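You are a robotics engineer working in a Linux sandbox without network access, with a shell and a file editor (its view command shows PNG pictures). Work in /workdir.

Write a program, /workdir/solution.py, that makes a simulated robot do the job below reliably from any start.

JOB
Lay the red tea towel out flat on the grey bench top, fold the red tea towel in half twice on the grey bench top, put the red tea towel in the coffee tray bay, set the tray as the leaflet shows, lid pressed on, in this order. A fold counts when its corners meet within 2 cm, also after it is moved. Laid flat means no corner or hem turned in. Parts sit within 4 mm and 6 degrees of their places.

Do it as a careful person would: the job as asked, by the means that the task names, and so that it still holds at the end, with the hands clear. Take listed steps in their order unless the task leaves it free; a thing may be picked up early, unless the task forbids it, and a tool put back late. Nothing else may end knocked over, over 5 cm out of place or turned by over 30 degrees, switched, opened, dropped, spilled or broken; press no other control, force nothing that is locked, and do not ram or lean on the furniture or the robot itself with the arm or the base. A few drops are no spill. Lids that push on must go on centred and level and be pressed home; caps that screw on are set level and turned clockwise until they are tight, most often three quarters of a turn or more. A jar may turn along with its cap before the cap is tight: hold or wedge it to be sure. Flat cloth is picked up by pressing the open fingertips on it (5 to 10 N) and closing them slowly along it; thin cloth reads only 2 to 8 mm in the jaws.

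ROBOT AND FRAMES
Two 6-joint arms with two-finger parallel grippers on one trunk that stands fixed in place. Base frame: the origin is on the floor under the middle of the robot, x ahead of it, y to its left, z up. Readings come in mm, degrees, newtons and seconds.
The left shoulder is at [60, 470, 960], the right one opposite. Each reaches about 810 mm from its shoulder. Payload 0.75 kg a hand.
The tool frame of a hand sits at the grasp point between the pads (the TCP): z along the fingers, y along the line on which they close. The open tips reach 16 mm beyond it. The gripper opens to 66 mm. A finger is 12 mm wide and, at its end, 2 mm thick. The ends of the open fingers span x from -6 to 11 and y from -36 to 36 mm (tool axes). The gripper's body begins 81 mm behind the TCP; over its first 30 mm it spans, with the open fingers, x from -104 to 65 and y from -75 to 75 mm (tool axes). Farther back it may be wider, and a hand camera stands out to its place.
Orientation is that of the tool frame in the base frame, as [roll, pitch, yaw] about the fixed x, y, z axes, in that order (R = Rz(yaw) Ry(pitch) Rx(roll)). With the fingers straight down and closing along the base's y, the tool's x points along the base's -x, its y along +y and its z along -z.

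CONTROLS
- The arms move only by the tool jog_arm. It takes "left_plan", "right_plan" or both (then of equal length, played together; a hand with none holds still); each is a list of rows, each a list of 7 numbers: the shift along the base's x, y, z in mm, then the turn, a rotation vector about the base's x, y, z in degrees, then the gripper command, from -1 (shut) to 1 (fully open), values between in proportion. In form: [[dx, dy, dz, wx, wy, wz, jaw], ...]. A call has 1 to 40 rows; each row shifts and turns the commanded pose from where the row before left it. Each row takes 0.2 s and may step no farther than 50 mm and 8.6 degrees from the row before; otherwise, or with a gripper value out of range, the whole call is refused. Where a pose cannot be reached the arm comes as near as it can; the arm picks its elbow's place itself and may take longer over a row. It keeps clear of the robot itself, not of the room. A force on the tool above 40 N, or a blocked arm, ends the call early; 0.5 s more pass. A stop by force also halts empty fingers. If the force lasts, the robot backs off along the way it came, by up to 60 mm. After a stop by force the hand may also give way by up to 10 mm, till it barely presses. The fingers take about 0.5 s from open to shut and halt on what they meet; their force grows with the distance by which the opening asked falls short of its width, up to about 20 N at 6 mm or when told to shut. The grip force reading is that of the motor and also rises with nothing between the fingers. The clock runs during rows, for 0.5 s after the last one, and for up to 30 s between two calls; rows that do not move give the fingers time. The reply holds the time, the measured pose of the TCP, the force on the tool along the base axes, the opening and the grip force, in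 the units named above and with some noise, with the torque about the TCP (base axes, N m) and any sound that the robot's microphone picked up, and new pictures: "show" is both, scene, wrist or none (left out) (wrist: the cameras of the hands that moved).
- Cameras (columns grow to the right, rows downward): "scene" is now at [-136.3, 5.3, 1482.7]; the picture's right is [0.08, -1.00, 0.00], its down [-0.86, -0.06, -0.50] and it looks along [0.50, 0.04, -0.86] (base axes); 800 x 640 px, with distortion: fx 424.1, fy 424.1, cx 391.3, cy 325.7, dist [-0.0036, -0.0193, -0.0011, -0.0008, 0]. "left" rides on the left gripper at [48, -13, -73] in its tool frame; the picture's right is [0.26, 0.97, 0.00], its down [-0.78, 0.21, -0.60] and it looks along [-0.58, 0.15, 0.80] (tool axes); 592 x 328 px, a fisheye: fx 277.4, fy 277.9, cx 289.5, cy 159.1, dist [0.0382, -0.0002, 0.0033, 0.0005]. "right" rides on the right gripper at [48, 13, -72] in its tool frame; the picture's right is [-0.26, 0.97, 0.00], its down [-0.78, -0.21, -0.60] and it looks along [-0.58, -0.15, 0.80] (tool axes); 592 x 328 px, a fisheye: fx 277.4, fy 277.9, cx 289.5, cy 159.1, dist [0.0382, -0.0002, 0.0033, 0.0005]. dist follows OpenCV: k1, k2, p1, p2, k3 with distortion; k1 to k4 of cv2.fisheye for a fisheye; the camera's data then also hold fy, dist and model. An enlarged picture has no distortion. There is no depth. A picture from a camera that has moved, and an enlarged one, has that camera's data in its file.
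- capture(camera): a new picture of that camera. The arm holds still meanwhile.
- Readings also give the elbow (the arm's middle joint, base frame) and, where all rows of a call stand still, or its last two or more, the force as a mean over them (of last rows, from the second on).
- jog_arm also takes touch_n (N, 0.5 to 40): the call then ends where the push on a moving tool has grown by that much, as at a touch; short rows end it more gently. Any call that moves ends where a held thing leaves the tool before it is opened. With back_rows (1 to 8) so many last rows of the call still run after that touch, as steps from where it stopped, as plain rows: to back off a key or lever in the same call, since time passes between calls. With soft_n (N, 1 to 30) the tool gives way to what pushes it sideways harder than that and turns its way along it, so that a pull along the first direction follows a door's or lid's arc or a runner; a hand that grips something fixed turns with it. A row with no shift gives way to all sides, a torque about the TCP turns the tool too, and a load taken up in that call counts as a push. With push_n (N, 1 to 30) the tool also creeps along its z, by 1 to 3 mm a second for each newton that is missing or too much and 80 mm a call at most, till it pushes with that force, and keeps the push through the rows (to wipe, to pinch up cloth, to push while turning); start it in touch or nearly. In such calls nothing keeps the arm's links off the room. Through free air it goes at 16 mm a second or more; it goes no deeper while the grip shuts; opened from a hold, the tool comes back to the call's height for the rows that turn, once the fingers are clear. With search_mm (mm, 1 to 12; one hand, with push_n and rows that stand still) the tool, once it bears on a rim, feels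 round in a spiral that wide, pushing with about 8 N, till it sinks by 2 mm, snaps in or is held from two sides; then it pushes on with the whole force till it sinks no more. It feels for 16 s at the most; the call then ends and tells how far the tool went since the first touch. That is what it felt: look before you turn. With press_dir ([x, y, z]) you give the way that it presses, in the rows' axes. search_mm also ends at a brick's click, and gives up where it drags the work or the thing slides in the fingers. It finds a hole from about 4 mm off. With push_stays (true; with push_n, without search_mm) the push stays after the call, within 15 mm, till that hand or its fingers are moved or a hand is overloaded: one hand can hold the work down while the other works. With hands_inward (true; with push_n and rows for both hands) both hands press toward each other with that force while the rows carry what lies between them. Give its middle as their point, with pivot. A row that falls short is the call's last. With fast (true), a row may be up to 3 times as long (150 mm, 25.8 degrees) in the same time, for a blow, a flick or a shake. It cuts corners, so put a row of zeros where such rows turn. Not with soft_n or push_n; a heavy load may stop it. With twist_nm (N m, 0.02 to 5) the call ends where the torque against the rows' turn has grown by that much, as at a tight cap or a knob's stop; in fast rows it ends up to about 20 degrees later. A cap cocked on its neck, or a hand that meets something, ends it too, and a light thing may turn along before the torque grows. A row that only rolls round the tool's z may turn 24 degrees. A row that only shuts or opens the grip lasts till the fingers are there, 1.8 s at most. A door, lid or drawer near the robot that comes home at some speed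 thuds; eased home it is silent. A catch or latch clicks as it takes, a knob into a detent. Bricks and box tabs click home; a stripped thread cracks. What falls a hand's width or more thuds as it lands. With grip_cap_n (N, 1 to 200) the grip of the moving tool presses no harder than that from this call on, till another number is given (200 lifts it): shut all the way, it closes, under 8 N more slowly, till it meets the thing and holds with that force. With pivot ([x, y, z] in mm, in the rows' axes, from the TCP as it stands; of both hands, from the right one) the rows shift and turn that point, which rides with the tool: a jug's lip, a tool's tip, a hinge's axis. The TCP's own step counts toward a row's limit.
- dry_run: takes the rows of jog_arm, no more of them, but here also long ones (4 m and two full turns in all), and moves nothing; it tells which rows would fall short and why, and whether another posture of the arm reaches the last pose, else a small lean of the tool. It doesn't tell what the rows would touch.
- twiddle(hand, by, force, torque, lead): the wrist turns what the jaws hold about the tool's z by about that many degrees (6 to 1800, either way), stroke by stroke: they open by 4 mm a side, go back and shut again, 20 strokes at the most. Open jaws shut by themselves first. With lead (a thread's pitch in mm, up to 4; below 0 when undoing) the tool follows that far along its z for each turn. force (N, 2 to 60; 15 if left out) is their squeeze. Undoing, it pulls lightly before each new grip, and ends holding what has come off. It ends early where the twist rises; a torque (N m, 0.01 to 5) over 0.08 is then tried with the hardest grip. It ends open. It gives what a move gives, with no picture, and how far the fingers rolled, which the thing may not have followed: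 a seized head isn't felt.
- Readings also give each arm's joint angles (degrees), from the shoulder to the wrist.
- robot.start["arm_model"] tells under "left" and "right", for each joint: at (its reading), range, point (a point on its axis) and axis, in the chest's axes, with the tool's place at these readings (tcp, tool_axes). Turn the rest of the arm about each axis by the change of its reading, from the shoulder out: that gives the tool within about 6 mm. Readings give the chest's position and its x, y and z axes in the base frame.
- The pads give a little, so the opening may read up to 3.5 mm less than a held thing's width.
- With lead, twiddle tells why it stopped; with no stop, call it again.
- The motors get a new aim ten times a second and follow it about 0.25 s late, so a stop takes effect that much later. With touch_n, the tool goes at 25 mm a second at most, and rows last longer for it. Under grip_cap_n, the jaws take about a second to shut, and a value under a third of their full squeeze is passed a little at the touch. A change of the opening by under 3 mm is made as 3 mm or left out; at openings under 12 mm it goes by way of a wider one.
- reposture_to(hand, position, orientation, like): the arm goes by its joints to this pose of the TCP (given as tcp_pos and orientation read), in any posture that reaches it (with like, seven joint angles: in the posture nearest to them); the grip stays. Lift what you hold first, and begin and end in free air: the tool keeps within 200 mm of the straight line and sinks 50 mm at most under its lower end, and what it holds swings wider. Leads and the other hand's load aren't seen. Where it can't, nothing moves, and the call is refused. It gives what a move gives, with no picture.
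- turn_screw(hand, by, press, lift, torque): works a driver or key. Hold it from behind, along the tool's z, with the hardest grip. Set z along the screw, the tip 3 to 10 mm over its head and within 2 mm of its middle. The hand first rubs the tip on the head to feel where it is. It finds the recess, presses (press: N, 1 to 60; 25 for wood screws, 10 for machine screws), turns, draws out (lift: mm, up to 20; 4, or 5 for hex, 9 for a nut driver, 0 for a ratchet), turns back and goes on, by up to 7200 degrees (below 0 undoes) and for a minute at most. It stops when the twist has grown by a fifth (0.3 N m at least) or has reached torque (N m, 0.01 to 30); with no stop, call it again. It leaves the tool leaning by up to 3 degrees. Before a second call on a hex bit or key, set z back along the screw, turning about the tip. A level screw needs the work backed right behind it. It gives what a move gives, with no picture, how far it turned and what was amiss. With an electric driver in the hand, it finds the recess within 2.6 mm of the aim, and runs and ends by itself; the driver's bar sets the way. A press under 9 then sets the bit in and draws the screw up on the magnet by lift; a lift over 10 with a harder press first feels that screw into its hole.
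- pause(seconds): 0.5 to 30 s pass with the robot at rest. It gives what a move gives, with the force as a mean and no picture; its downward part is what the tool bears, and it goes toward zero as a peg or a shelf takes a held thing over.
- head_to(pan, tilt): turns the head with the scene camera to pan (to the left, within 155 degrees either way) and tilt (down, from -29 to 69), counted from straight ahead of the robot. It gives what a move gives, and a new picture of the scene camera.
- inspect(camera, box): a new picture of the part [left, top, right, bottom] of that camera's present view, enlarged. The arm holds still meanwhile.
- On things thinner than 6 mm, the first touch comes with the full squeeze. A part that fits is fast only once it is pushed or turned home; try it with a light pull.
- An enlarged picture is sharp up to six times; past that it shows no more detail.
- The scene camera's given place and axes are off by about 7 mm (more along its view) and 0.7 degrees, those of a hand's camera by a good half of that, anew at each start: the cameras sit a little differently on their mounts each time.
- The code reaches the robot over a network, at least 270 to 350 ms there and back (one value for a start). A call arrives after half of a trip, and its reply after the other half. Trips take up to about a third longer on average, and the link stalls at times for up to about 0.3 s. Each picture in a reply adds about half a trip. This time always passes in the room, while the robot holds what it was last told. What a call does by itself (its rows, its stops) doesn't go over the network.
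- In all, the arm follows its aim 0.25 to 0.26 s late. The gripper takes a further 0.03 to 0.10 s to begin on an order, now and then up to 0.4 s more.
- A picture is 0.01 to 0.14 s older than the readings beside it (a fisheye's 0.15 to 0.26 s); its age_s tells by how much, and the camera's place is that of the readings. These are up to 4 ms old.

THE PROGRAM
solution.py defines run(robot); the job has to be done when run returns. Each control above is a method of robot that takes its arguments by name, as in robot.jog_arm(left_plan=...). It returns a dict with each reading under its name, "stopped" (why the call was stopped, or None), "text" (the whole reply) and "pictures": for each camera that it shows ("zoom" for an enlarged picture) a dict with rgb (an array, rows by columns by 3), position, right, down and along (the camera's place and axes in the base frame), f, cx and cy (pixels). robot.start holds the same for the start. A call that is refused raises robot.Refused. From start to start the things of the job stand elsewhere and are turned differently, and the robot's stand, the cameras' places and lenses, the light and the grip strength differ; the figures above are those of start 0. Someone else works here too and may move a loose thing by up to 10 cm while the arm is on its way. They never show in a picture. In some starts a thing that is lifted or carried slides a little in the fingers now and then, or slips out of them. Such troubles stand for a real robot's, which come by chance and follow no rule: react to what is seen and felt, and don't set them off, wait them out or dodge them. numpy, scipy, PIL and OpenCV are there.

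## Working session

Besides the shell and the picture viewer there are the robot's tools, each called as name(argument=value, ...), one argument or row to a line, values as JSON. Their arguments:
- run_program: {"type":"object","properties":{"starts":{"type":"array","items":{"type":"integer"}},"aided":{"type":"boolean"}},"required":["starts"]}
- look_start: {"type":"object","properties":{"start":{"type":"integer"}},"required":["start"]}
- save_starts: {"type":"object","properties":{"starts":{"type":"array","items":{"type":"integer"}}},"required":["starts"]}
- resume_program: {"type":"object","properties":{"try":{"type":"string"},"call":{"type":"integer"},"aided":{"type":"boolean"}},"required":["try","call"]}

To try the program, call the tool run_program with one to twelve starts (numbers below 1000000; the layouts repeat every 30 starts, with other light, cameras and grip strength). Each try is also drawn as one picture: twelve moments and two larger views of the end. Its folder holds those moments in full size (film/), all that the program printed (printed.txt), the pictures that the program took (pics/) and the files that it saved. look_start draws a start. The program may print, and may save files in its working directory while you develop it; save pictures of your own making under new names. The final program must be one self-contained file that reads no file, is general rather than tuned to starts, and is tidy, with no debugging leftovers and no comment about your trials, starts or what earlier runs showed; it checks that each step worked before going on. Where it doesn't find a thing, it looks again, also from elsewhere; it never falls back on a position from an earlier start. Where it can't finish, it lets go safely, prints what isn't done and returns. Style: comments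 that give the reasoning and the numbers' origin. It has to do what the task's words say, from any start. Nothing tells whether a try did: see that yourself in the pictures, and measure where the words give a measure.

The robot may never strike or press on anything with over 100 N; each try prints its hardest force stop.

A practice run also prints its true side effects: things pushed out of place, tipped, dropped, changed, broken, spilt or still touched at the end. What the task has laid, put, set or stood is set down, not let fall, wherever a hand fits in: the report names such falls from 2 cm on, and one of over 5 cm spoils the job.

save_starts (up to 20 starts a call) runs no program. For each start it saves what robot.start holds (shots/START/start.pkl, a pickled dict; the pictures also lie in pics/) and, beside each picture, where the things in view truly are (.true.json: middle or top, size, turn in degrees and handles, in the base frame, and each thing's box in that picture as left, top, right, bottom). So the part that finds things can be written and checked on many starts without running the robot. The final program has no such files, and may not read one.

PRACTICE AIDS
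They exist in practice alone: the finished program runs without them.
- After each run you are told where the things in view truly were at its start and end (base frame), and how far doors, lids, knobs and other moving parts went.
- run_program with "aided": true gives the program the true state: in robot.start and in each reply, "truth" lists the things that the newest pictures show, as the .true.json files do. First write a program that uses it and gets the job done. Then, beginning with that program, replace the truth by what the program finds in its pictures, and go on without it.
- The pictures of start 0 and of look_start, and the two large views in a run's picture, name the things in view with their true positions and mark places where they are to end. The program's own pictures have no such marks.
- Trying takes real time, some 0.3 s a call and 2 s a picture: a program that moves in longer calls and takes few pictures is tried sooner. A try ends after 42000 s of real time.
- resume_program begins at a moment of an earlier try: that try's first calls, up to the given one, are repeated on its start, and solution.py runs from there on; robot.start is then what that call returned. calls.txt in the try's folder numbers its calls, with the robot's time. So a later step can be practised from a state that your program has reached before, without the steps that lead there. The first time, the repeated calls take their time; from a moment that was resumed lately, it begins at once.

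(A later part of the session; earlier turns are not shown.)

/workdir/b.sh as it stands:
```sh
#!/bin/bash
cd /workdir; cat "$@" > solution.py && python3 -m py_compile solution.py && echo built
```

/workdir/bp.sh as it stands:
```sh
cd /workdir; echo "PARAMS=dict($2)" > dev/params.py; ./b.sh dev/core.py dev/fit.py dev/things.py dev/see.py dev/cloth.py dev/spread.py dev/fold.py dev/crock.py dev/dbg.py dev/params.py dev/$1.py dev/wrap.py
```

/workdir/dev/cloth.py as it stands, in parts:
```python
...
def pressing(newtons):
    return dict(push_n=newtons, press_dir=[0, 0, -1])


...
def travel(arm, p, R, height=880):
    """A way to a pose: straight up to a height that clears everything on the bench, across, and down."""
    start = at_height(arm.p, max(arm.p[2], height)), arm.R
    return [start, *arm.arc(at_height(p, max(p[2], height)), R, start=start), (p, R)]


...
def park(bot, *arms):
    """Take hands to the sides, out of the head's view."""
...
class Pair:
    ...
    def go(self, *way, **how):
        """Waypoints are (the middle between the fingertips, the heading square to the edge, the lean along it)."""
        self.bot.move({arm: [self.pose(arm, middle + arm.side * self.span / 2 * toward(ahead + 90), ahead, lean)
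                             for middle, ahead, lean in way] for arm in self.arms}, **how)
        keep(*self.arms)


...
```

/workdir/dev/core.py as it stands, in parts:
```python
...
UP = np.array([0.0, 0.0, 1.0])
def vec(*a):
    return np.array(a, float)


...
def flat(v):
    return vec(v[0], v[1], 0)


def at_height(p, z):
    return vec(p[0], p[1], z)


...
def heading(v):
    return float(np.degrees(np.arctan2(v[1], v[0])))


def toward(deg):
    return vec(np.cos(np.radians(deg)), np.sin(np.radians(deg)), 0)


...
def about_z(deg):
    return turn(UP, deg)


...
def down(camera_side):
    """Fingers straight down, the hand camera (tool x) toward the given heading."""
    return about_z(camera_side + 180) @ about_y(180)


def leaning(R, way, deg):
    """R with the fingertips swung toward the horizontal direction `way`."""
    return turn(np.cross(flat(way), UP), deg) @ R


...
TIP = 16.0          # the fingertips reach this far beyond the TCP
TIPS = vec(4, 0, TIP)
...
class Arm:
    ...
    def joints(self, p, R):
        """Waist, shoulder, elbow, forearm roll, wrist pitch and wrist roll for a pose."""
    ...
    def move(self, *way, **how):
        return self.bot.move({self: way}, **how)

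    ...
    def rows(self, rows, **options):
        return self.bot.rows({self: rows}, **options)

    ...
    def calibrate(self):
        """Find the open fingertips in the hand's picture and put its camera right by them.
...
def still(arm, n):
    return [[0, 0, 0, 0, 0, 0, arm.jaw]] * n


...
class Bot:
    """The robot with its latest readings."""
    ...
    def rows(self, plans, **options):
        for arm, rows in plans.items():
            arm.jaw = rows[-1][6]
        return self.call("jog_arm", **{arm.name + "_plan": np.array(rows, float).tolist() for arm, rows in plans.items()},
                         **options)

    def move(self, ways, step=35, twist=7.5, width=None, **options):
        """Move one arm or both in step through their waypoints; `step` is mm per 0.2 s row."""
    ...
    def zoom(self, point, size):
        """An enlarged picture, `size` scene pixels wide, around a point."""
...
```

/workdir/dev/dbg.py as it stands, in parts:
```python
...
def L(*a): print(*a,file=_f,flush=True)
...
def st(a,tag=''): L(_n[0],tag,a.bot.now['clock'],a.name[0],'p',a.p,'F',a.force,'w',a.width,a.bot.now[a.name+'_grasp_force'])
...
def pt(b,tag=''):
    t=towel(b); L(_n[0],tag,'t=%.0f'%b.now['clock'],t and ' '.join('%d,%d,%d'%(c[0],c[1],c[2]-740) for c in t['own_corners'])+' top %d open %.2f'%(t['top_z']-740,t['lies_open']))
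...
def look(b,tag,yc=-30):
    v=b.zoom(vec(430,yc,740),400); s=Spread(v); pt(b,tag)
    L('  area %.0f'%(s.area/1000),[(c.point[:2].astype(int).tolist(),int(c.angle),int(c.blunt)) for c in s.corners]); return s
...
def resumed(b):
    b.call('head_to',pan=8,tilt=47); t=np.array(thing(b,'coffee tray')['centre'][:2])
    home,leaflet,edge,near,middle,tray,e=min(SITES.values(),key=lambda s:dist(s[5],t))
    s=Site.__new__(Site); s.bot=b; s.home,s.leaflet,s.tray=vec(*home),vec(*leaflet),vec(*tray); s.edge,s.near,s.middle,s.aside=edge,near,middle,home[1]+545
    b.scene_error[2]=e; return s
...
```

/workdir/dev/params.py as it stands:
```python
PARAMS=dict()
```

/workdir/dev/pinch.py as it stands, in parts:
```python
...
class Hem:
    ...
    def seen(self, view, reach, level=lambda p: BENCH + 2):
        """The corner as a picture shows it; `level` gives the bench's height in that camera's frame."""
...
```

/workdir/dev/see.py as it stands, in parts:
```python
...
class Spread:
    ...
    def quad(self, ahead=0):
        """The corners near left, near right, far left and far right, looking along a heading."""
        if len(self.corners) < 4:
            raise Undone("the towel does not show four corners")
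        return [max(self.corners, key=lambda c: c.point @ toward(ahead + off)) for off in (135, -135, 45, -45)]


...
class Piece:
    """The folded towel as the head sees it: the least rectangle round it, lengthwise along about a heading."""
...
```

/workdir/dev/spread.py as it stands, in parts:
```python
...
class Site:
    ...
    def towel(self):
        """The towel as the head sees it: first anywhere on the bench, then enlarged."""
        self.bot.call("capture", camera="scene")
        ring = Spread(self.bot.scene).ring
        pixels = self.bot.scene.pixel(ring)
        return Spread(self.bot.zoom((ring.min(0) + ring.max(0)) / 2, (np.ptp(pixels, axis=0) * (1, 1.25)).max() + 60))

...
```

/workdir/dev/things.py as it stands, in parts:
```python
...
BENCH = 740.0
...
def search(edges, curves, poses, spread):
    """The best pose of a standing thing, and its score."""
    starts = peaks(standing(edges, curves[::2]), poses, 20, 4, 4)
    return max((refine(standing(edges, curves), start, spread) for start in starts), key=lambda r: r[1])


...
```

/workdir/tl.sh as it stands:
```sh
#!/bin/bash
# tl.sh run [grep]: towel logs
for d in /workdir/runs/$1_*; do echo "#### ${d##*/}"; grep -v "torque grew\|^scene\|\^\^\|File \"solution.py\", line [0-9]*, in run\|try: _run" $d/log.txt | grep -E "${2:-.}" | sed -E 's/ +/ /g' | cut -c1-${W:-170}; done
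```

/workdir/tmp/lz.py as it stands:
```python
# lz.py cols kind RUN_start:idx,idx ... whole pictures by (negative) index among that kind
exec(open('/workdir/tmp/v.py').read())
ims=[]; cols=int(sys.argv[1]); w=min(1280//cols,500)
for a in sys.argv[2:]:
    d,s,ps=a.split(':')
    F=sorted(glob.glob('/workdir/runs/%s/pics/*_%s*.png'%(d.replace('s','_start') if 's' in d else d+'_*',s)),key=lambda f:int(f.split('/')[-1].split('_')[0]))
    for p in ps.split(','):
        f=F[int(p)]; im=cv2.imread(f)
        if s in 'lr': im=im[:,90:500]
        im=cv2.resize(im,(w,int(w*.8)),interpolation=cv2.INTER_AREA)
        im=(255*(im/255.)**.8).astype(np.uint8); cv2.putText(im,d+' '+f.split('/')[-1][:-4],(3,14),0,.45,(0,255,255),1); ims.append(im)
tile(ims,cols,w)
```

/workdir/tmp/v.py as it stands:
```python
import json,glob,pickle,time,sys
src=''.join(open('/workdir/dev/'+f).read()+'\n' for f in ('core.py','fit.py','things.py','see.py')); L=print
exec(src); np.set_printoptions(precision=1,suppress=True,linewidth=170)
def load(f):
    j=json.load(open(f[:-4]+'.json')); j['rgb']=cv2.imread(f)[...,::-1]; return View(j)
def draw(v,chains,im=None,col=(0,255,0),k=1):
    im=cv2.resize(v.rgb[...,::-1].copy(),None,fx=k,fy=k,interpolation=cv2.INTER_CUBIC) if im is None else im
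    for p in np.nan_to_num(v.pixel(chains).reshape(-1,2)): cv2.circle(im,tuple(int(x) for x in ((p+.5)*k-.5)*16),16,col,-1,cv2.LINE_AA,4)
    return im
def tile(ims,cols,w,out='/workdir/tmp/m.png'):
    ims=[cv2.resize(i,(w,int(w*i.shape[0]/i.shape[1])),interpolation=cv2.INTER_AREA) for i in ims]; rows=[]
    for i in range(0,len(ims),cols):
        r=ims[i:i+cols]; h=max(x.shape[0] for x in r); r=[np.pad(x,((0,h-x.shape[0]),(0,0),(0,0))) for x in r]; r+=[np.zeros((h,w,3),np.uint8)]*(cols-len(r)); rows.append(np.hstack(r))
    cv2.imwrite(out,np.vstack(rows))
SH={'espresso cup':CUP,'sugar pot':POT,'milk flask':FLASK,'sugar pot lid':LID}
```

View /workdir/tmp/m.png

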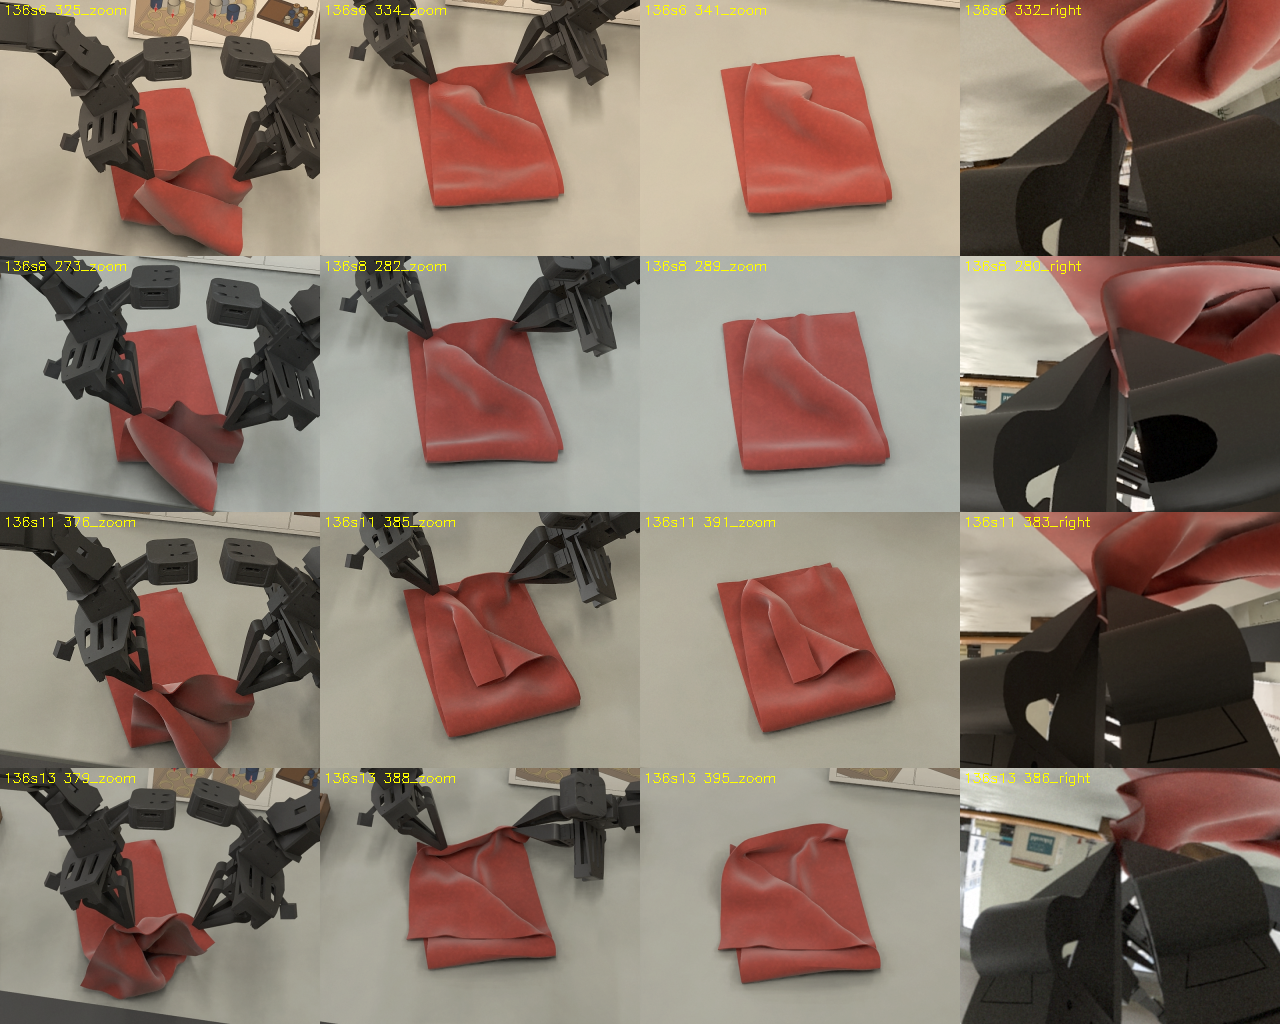

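```bash
cd /workdir; cat > tmp/sites.py <<'E'
import re,glob,sys
T=[]
for d in sorted(glob.glob('/workdir/runs/%s_*'%sys.argv[1])):
    t=open(d+'/log.txt').read(); num=lambda s:[float(x) for x in re.findall(r'-?\d+\.?\d*',s)]
    s=num(re.search(r'^site.*',t,re.M).group(0)); e=num(re.search(r'^scene.*',t,re.M).group(0))[3]; tr=num(re.findall(r'tray seen.*',t)[-1])[:3]
    T.append((s[0:3],s[3:6],s[7],s[9],s[10],tr,e))
open('/workdir/dev/sites.py','w').write('SITES=dict(enumerate(%r))\n'%T)
E
python3 tmp/sites.py 136; cat dev/sites.py | cut -c1-400
sed -i 's#dev/dbg.py dev/params.py#dev/dbg.py dev/sites.py dev/params.py#' bp.sh
grep -h "HOLD" runs/136_*/log.txt | grep -v "(.*(" | awk '{d=$3; ok=($5>0.3)?1:0; n[d]++; g[d]+=ok} END{for(k in n) print k, g[k], n[k]}' | sort; grep -h "miss" runs/136_*/log.txt | grep level | awk '{c=0; for(i=1;i<=NF;i++) if($i ~ /\//) c++; n[c]++} END{for(k in n) print "presses",k,n[k]}'
awk '/LONG HEM/{f=1} f' runs/136_start10/log.txt | grep -v "torque grew" | sed -E 's/ +/ /g' | cut -c1-140 | head -n 42
```

```text
SITES=dict(enumerate([([440.4, 52.2, 0.4], [659.6, -27.4, -0.2], 218.0, 290.0, 87.0, [425.2, 583.7, -6.7], -4.0), ([489.3, -104.4, -0.5], [711.3, -187.1, -1.7], 268.0, 293.0, 0.0, [489.7, 426.8, -2.7], -4.6), ([456.1, -57.1, 0.3], [688.1, -138.0, -1.2], 236.0, 290.0, 0.0, [462.6, 478.2, 1.2], -0.3), ([446.0, 5.5, -0.4], [663.3, -74.3, -1.3], 224.0, 290.0, 41.0, [451.4, 553.9, 0.9], 1.1), ([413.9, 
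d24 77 84
d26 15 16
d27 4 7
d29 1 1
d30 3 3
d47 11 12
presses 1 84
presses 2 28
presses 3 27
109 LONG HEM
122 SHEET t=240 370,232,1 286,-156,1 579,-199,1 569,188,26 top 26 open 0.89
 sides short [-6.1 9.4 55.3 -7.9] blunt [ 1.2 3.4 16.1 1.5] ang [91. 88. 93. 87.] area 0.915 4
 l shift [-12.3 8.3] [2.2 0.5] level 1.6 z 742 miss -0.4/-0.1
 r shift [-14.2 11.1] [-2.2 -0.7] level 2.2 z 742 miss -2.6/-2.5 0.7/-2.5
 HOLD l d24 w 1.6 f 23 (9 10 -1)
 HOLD r d24 w 1.9 f 17 (13 3 -2)
155 NEAR HEM
168 SHEET t=325 573,188,6 537,-165,12 304,-217,1 278,180,1 top 21 open 0.96
 sides short [-5.6 13.4 -9. 26.2] blunt [1.4 0.9 3.1 2.4] ang [ 88. 92. 84. 118.] area 0.995 4
 l shift [-11.6 8.6] [-2. -0.1] level 2.4 z 742 miss -3.6/-4.2 2.8/3.0 -0.8/0.1
 r shift [-13.4 10.7] [1. 0.1] level 3.0 z 742 miss -2.2/-1.3
 STOP 205 stopped in row 4 (right hand): the held thing left the tool; the commanded pose is now the measured 
 HOLD l d24 w 2.2 f 19 (10 -2 9)
 HOLD r d24 w 0.0 f 6 (25 -25 -19)
 r shift [-1.7 5.9] [-1. -0.1] level 2.8 z 742 miss -1.7/-0.7
 STOP 222 stopped in row 5 (right hand): the held thing left the tool; the commanded pose is now the measured 
 HOLD r d27 w 0.0 f 1 (21 -20 -12)
 r shift [4.5 4.5] [-9.6 -3.9] level 2.3 z 741 miss -5.1/-1.8 4.0/2.2 -0.8/-1.8
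 HOLD r d30 w 2.2 f 23 (18 3 17)
249 NEAR HEM
262 SHEET t=483 279,177,2 364,-168,10 600,-192,3 576,192,1 top 22 open 0.95
 sides short [14.8 3.8 -4.7 32.7] blunt [1.4 1.7 1.6 8.7] ang [ 93. 130. 89. 76.] area 0.966 4
 l shift [-11.2 9.3] [-2. 0.9] level 1.9 z 742 miss -1.4/-1.7
 r shift [-21.1 14.1] [ 3.3 -3.1] level 3.2 z 742 miss 0.3/-4.7
 HOLD l d24 w 1.9 f 24 (15 -2 1)
 HOLD r d24 w 3.4 f 23 (16 0 -4)
289 NEAR HEM
302 SHEET t=562 577,184,1 575,-160,15 342,-252,6 283,139,1 top 24 open 0.97
 sides short [-3. 9.9 -6.1 25.3] blunt [0.7 4.1 1.9 0.7] ang [ 89. 91. 85. 131.] area 1.005 4
 l shift [-11.5 8.4] [0.8 1.1] level 2.3 z 742 miss -0.9/-2.6
 r shift [-14.1 11. ] [ 1.2 -0.8] level 3.0 z 742 miss -0.3/1.3
 HOLD l d24 w 2.5 f 23 (11 -3 -7)
 HOLD r d24 w 1.9 f 23 (25 8 -0)
331 NEAR HEM
331 UNDONE the towel does not lie flat
358 catch l z0 1050 [ 368.1 63.5 1047.4] k 4 miss 7.2 len 433 w 1.9 true d [ 25. 235. 345. 462.] 24.0
358 DIAGONAL 658.0
364 TRIANGLE
366 triangle t=677 533,247,52 407,-29,1 542,-179,42 359,74,4 top 54 open 0.52
 tip [375.9 65.5] ang 99 blunt 3 d 312 shows 0.99
 l shift [-13.6 5.4] [ 1.9 -0.8] level 3.2 z 742 miss -0.3/-5.3
```

```bash
cd /workdir
cat > dev/e13.py <<'E'
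def level_hand(way, pitch, camera):
    z = np.cos(np.radians(pitch)) * way - np.sin(np.radians(pitch)) * UP
    x = np.cross(UP, way) * np.sign(np.cross(UP, way) @ camera)
    return np.column_stack([x, np.cross(z, x), z])
def toe(R, width):
    return vec(4, -np.sign(R[2, 1]) * (width / 2 + 0.5), TIP)
def run(robot):
    P.update(PARAMS)
    bot=Bot(robot); site=resumed(bot); strip=Piece(site.towel(),35); arm=bot.right
    c=strip.spread.quad(strip.ahead)[1].point; u,v=strip.u,strip.v
    for k,(along,pitch,push) in enumerate(P['T']):
        R=level_hand(v,pitch,u); spot=flat(c)+along*u
        def at(d,z): return at_height(spot+d*v,BENCH+z)-R@toe(R,66),R
        L(arm.joints(*at(0,0)))
        arm.move(*travel(arm,*at(-25,40),880 if k==0 else 0),width=66,step=45)
        if k==0: arm.calibrate()
        arm.go(*at(-25,12),step=10); arm.rows(still(arm,8),**pressing(push)); st(arm,'down'); arm.look()
        for j in range(2):
            arm.rows([[*(2.5*v),0,0,0,1]]*11,**pressing(push)); st(arm,'slid'); L('  toe',((arm.p+arm.R@toe(R,66)-spot)@about_z(strip.ahead))-BENCH*UP); arm.look()
        arm.go(arm.p+15*UP,step=8); arm.look(); bot.zoom(at_height(spot,BENCH),110); pt(bot)
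        arm.move((arm.p-45*v,None),step=10)
E
./bp.sh e13 "T=[(25,35,15),(90,50,15),(155,35,6)]"
```

```text
built
```

resume_program(
  try="runs/136_start1",
  call=241,
  aided=true,
)

```text
start 1: the program ran to its end; ended at 509 s after 40 calls; force stops 0; side effects: none; picture: runs/137_start1/film.png
truly, at the start (base frame, mm): red tea towel middle [506.0, 326.0, 760.0], its own corners [[509.0, 397.0, 745.0], [605.0, 336.0, 757.0], [520.0, 271.0, 787.0], [401.0, 370.0, 741.0]], 27% lying open; grey bench top top [675.0, 10.0, 740.0], turned -90.0 degrees; coffee tray bay top [495.0, -17.0, 745.0], turned -90.0 degrees; espresso cup middle [366.0, -399.0, 777.0], turned -55.0 degrees; espresso cup middle [449.0, -348.0, 777.0], turned -90.0 degrees; espresso cup middle [624.0, -481.0, 774.0], turned -118.0 degrees; espresso cup middle [449.0, -432.0, 777.0], turned -90.0 degrees; sugar pot middle [522.0, -352.0, 779.0], turned 76.0 degrees; milk flask middle [631.0, -339.0, 786.0], turned -46.0 degrees; sugar pot lid middle [533.0, -432.0, 762.0], turned -90.0 degrees; coffee tray middle [495.0, -100.0, 755.0], turned -90.0 degrees; crockery board middle [485.0, -390.0, 744.0], turned -90.0 degrees
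truly, at the end (base frame, mm): red tea towel middle [527.0, 63.0, 742.0], its own corners [[733.0, 98.0, 741.0], [388.0, -96.0, 741.0], [387.0, -93.0, 743.0], [733.0, 95.0, 742.0]], 51% lying open; grey bench top top [675.0, 10.0, 740.0], turned -90.0 degrees; coffee tray bay top [494.0, 517.0, 745.0], turned -92.0 degrees; espresso cup middle [366.0, -399.0, 777.0], turned -55.0 degrees; espresso cup middle [449.0, -348.0, 777.0], turned -90.0 degrees; espresso cup middle [624.0, -481.0, 774.0], turned -118.0 degrees; espresso cup middle [449.0, -432.0, 777.0], turned -90.0 degrees; sugar pot middle [522.0, -352.0, 779.0], turned 76.0 degrees; milk flask middle [631.0, -339.0, 786.0], turned -46.0 degrees; sugar pot lid middle [533.0, -432.0, 762.0], turned -90.0 degrees; leaflet middle [805.0, -180.0, 873.0], turned -90.0 degrees; crockery board middle [485.0, -390.0, 744.0], turned -90.0 degrees; coffee tray middle [491.0, 433.0, 755.0], turned -92.0 degrees
truly, parts that move: brown carton back bottom flap turns from 90 (shut) to 0 (open) degrees: 0 at the start, 0 to 0 on the way, 0 at the end; brown carton left bottom flap turns from 90 (shut) to 0 (open) degrees: 0 at the start, 0 to 0 on the way, 0 at the end; brown carton front bottom flap turns from 90 (shut) to 0 (open) degrees: 0 at the start, 0 to 0 on the way, 0 at the end
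```

```bash
cd /workdir; ./tl.sh 137; python3 tmp/lz.py 4 137:r:-12,-10,-9 137:z:-3 137:r:-8,-6,-5 137:z:-2 137:r:-4,-2,-1 137:z:-1
```

```text
#### 137_start1
 piece [528.8 56.9] 32 400 x 150 fill 0.978
[ 27.8 53.4 78.2 59.9 70.7 142.2]
7 down 465.4 r p [ 430.2 -119.9 770.1] F [-12.5 -10.2 20.1] w 64.0 0.0
9 slid 468.9 r p [ 433.1 -116.2 770.3] F [ -3.4 -15.2 17.7] w 64.4 0.1
 toe [ 5.4 -24.8 -6.4]
11 slid 472.4 r p [ 438.3 -104. 770.3] F [ 2.2 -15.9 15.8] w 65.1 0.1
 toe [ 16.8 -17.9 -6.2]
15 t=474 736,104,1 394,-99,1 393,-97,3 736,101,2 top 12 open 0.52
[ 32.9 61.2 53.5 42.8 71.1 163.8]
19 down 483.9 r p [478.1 -77.7 769.1] F [-13.3 -12.6 18.6] w 64.8 0.0
21 slid 487.3 r p [481. -73.8 769.3] F [ -4.2 -12.7 15.2] w 65.5 0.1
 toe [ 2.8 -24.6 -4.6]
23 slid 490.9 r p [483.6 -63.1 769.3] F [ -5.6 -18.8 16.3] w 65.9 0.1
 toe [ 10.6 -17.4 -4.4]
27 t=493 733,98,1 389,-96,1 387,-93,3 733,95,2 top 12 open 0.51
[ 28.8 84.6 12. 54.8 89.3 172.5]
 29 right hand out of reach, approached as far as the arm can: row 6 (row 6: joint 2 at its end (1 is at the shoulder); short by 5.0 mm and 1.0 
 30 right hand out of reach, approached as far as the arm can: row 1 (row 1: joint 2 at its end (1 is at the shoulder); short by 5.0 mm and 3.0 
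 31 right hand out of reach, approached as far as the arm can: row 4 (row 4: joint 2 at its end (1 is at the shoulder); short by 0.0 mm and 0.0 
31 down 500.7 r p [502.3 -57.9 789.9] F [ 4. 3.8 -1.1] w 65.9 0.0
 33 right hand out of reach, approached as far as the arm can: row 3 (row 3: joint 2 at its end (1 is at the shoulder); short by 1.0 mm and 0.0 
33 slid 502.6 r p [501.4 -58.5 780.9] F [ 5.5 3.5 -0.9] w 65.9 0.0
 toe [-36.3 -17.2 5.1]
 35 right hand out of reach, approached as far as the arm can: row 3 (row 3: joint 2 at its end (1 is at the shoulder); short by 2.0 mm and 0.0 
35 slid 504.4 r p [497.1 -55.7 773.1] F [ 7. 3.1 -1.2] w 65.9 0.1
 toe [-38.5 -12.5 -2.7]
39 t=506 733,98,1 388,-96,1 387,-93,3 733,95,2 top 12 open 0.51
```

View /workdir/tmp/m.png

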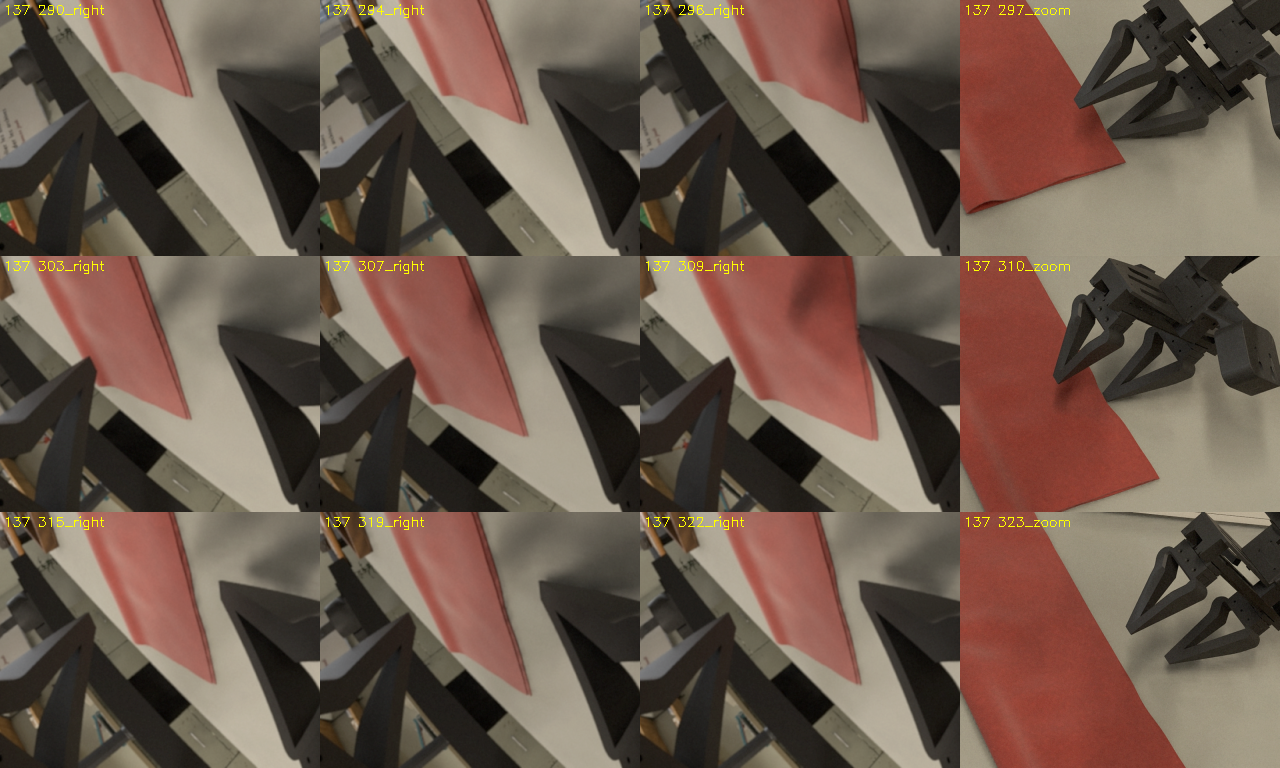

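```bash
cd /workdir; cat > dev/e13.py <<'E'
def level_hand(way, pitch, camera):
    z = np.cos(np.radians(pitch)) * way - np.sin(np.radians(pitch)) * UP
    x = np.cross(UP, way) * np.sign(np.cross(UP, way) @ camera)
    return np.column_stack([x, np.cross(z, x), z])
def toe(R, width):
    return vec(4, -np.sign(R[2, 1]) * (width / 2 + 0.5), TIP)
def run(robot):
    P.update(PARAMS)
    bot=Bot(robot); site=resumed(bot); arm=bot.right
    for k,(along,pitch,push,pin) in enumerate(P['T']):
        strip=Piece(site.towel(),35); c=strip.spread.quad(strip.ahead)[1].point; u,v=strip.u,strip.v
        w=toward(P.get('w',90)); R=level_hand(w,pitch,u); spot=flat(c)+along*u
        if pin:
            l=bot.left; Q=leaning(down(strip.ahead+90),-v,35); t=at_height(spot+pin*v,BENCH)
            l.move(*travel(l,t+40*UP-Q@TIPS,Q),width=0,step=45); l.go(t+12*UP-Q@TIPS,Q,step=10); l.rows(still(l,8),push_stays=True,**pressing(5))
        def at(d,z): return at_height(spot+d*w,BENCH+z)-R@toe(R,66),R
        arm.move(*travel(arm,*at(-20,40)),width=66,step=45)
        if k==0: arm.calibrate()
        arm.go(*at(-20,10),step=10); arm.rows(still(arm,8),**pressing(push)); st(arm,'down')
        for j in range(3):
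            arm.rows([[*(2.2*w),0,0,0,1]]*(16,8,8)[j],**pressing(push)); L('  toe',((arm.p+arm.R@toe(R,66)-spot)@about_z(heading(w)))-BENCH*UP,arm.force); arm.look()
        bot.zoom(at_height(spot,BENCH),110); pt(bot)
        arm.rows([[*(-8*w),0,0,0,1]]*9,**pressing(push)); arm.go(arm.p+30*UP)
        if pin: l.go(l.p+40*UP)
        park(bot,*([arm,l] if pin else [arm]))
E
./bp.sh e13 "T=[(25,33,3,0),(70,33,3,70),(110,50,4,70)]"
```

```text
built
```

resume_program(
  try="runs/136_start1",
  call=241,
  aided=true,
)

```text
start 1: the program ran to its end; ended at 576 s after 56 calls; force stops 0; side effects: none; picture: runs/138_start1/film.png
truly, at the start (base frame, mm): red tea towel middle [506.0, 326.0, 760.0], its own corners [[509.0, 397.0, 745.0], [605.0, 336.0, 757.0], [520.0, 271.0, 787.0], [401.0, 370.0, 741.0]], 27% lying open; grey bench top top [675.0, 10.0, 740.0], turned -90.0 degrees; coffee tray bay top [495.0, -17.0, 745.0], turned -90.0 degrees; espresso cup middle [366.0, -399.0, 777.0], turned -55.0 degrees; espresso cup middle [449.0, -348.0, 777.0], turned -90.0 degrees; espresso cup middle [624.0, -481.0, 774.0], turned -118.0 degrees; espresso cup middle [449.0, -432.0, 777.0], turned -90.0 degrees; sugar pot middle [522.0, -352.0, 779.0], turned 76.0 degrees; milk flask middle [631.0, -339.0, 786.0], turned -46.0 degrees; sugar pot lid middle [533.0, -432.0, 762.0], turned -90.0 degrees; coffee tray middle [495.0, -100.0, 755.0], turned -90.0 degrees; crockery board middle [485.0, -390.0, 744.0], turned -90.0 degrees
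truly, at the end (base frame, mm): red tea towel middle [536.0, 59.0, 742.0], its own corners [[737.0, 109.0, 741.0], [427.0, -105.0, 741.0], [420.0, -107.0, 741.0], [737.0, 106.0, 742.0]], 51% lying open; grey bench top top [675.0, 10.0, 740.0], turned -90.0 degrees; coffee tray bay top [494.0, 517.0, 745.0], turned -92.0 degrees; espresso cup middle [366.0, -399.0, 777.0], turned -55.0 degrees; espresso cup middle [449.0, -348.0, 777.0], turned -90.0 degrees; espresso cup middle [624.0, -481.0, 774.0], turned -118.0 degrees; espresso cup middle [449.0, -432.0, 777.0], turned -90.0 degrees; sugar pot middle [522.0, -352.0, 779.0], turned 76.0 degrees; milk flask middle [631.0, -339.0, 786.0], turned -46.0 degrees; sugar pot lid middle [533.0, -432.0, 762.0], turned -90.0 degrees; coffee tray middle [491.0, 433.0, 755.0], turned -92.0 degrees
```

```bash
cd /workdir; ./tl.sh 138; python3 tmp/lz.py 4 138:r:-9,-8,-7 138:z:-5 138:r:-6,-5,-4 138:z:-3 138:r:-3,-2,-1 138:z:-1
```

```text
#### 138_start1
 piece [528.8 57. ] 32 400 x 150 fill 0.978
7 down 466.5 r p [ 418.3 -116.2 772.4] F [-8.1 -7.5 10.4] w 65.5 0.0
 toe [10.7 -5.3 -4.3] [-6.1 -7.4 7.4]
 toe [29.6 -4.4 -4.4] [-6.2 -6.1 6.6]
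 toe [ 42.7 -10.2 -4.2] [-3.9 -6. 4.2]
14 t=476 737,109,1 417,-80,1 408,-86,1 737,106,2 top 28 open 0.50
 piece [529.5 57.8] 32 398 x 150 fill 0.973
25 down 506.4 r p [461.7 -78.2 772.2] F [-9.7 -8.2 9.5] w 65.5 0.1
 toe [ 3. -15.5 -4.3] [-5.9 -7.9 6. ]
 toe [ 19.7 -17.2 -4.4] [-5.7 -6.3 4.5]
 toe [ 36.8 -17.1 -4.4] [-4.5 -7.7 6.4]
32 t=516 737,109,1 437,-98,1 429,-103,1 737,106,2 top 27 open 0.49
 piece [530.5 57.5] 33 397 x 150 fill 0.965
 44 right hand out of reach, approached as far as the arm can: row 1 (row 1: joint 6 at its end (1 is at the shoulder); short by 9.0 mm and 1.0 
 45 right hand out of reach, approached as far as the arm can: row 4 (row 4: joint 6 at its end (1 is at the shoulder); short by 0.0 mm and 0.0 
45 down 553.5 r p [497.7 -57.3 800.4] F [-4.4 -3.4 2.3] w 65.9 0.1
 toe [ 6.2 -5.7 -2.6] [-7. -8.6 5.4]
 toe [ 20.5 -10.6 -2.8] [ -9.7 -11.2 8.8]
 toe [ 38.6 -11.6 -2.6] [ -9. -10.3 6.8]
52 t=563 737,109,1 430,-105,1 424,-106,2 737,106,2 top 30 open 0.50
 53 right hand out of reach, approached as far as the arm can: row 7 (row 7: joint 6 at its end (1 is at the shoulder); short by 6.0 mm and 0.0 
```

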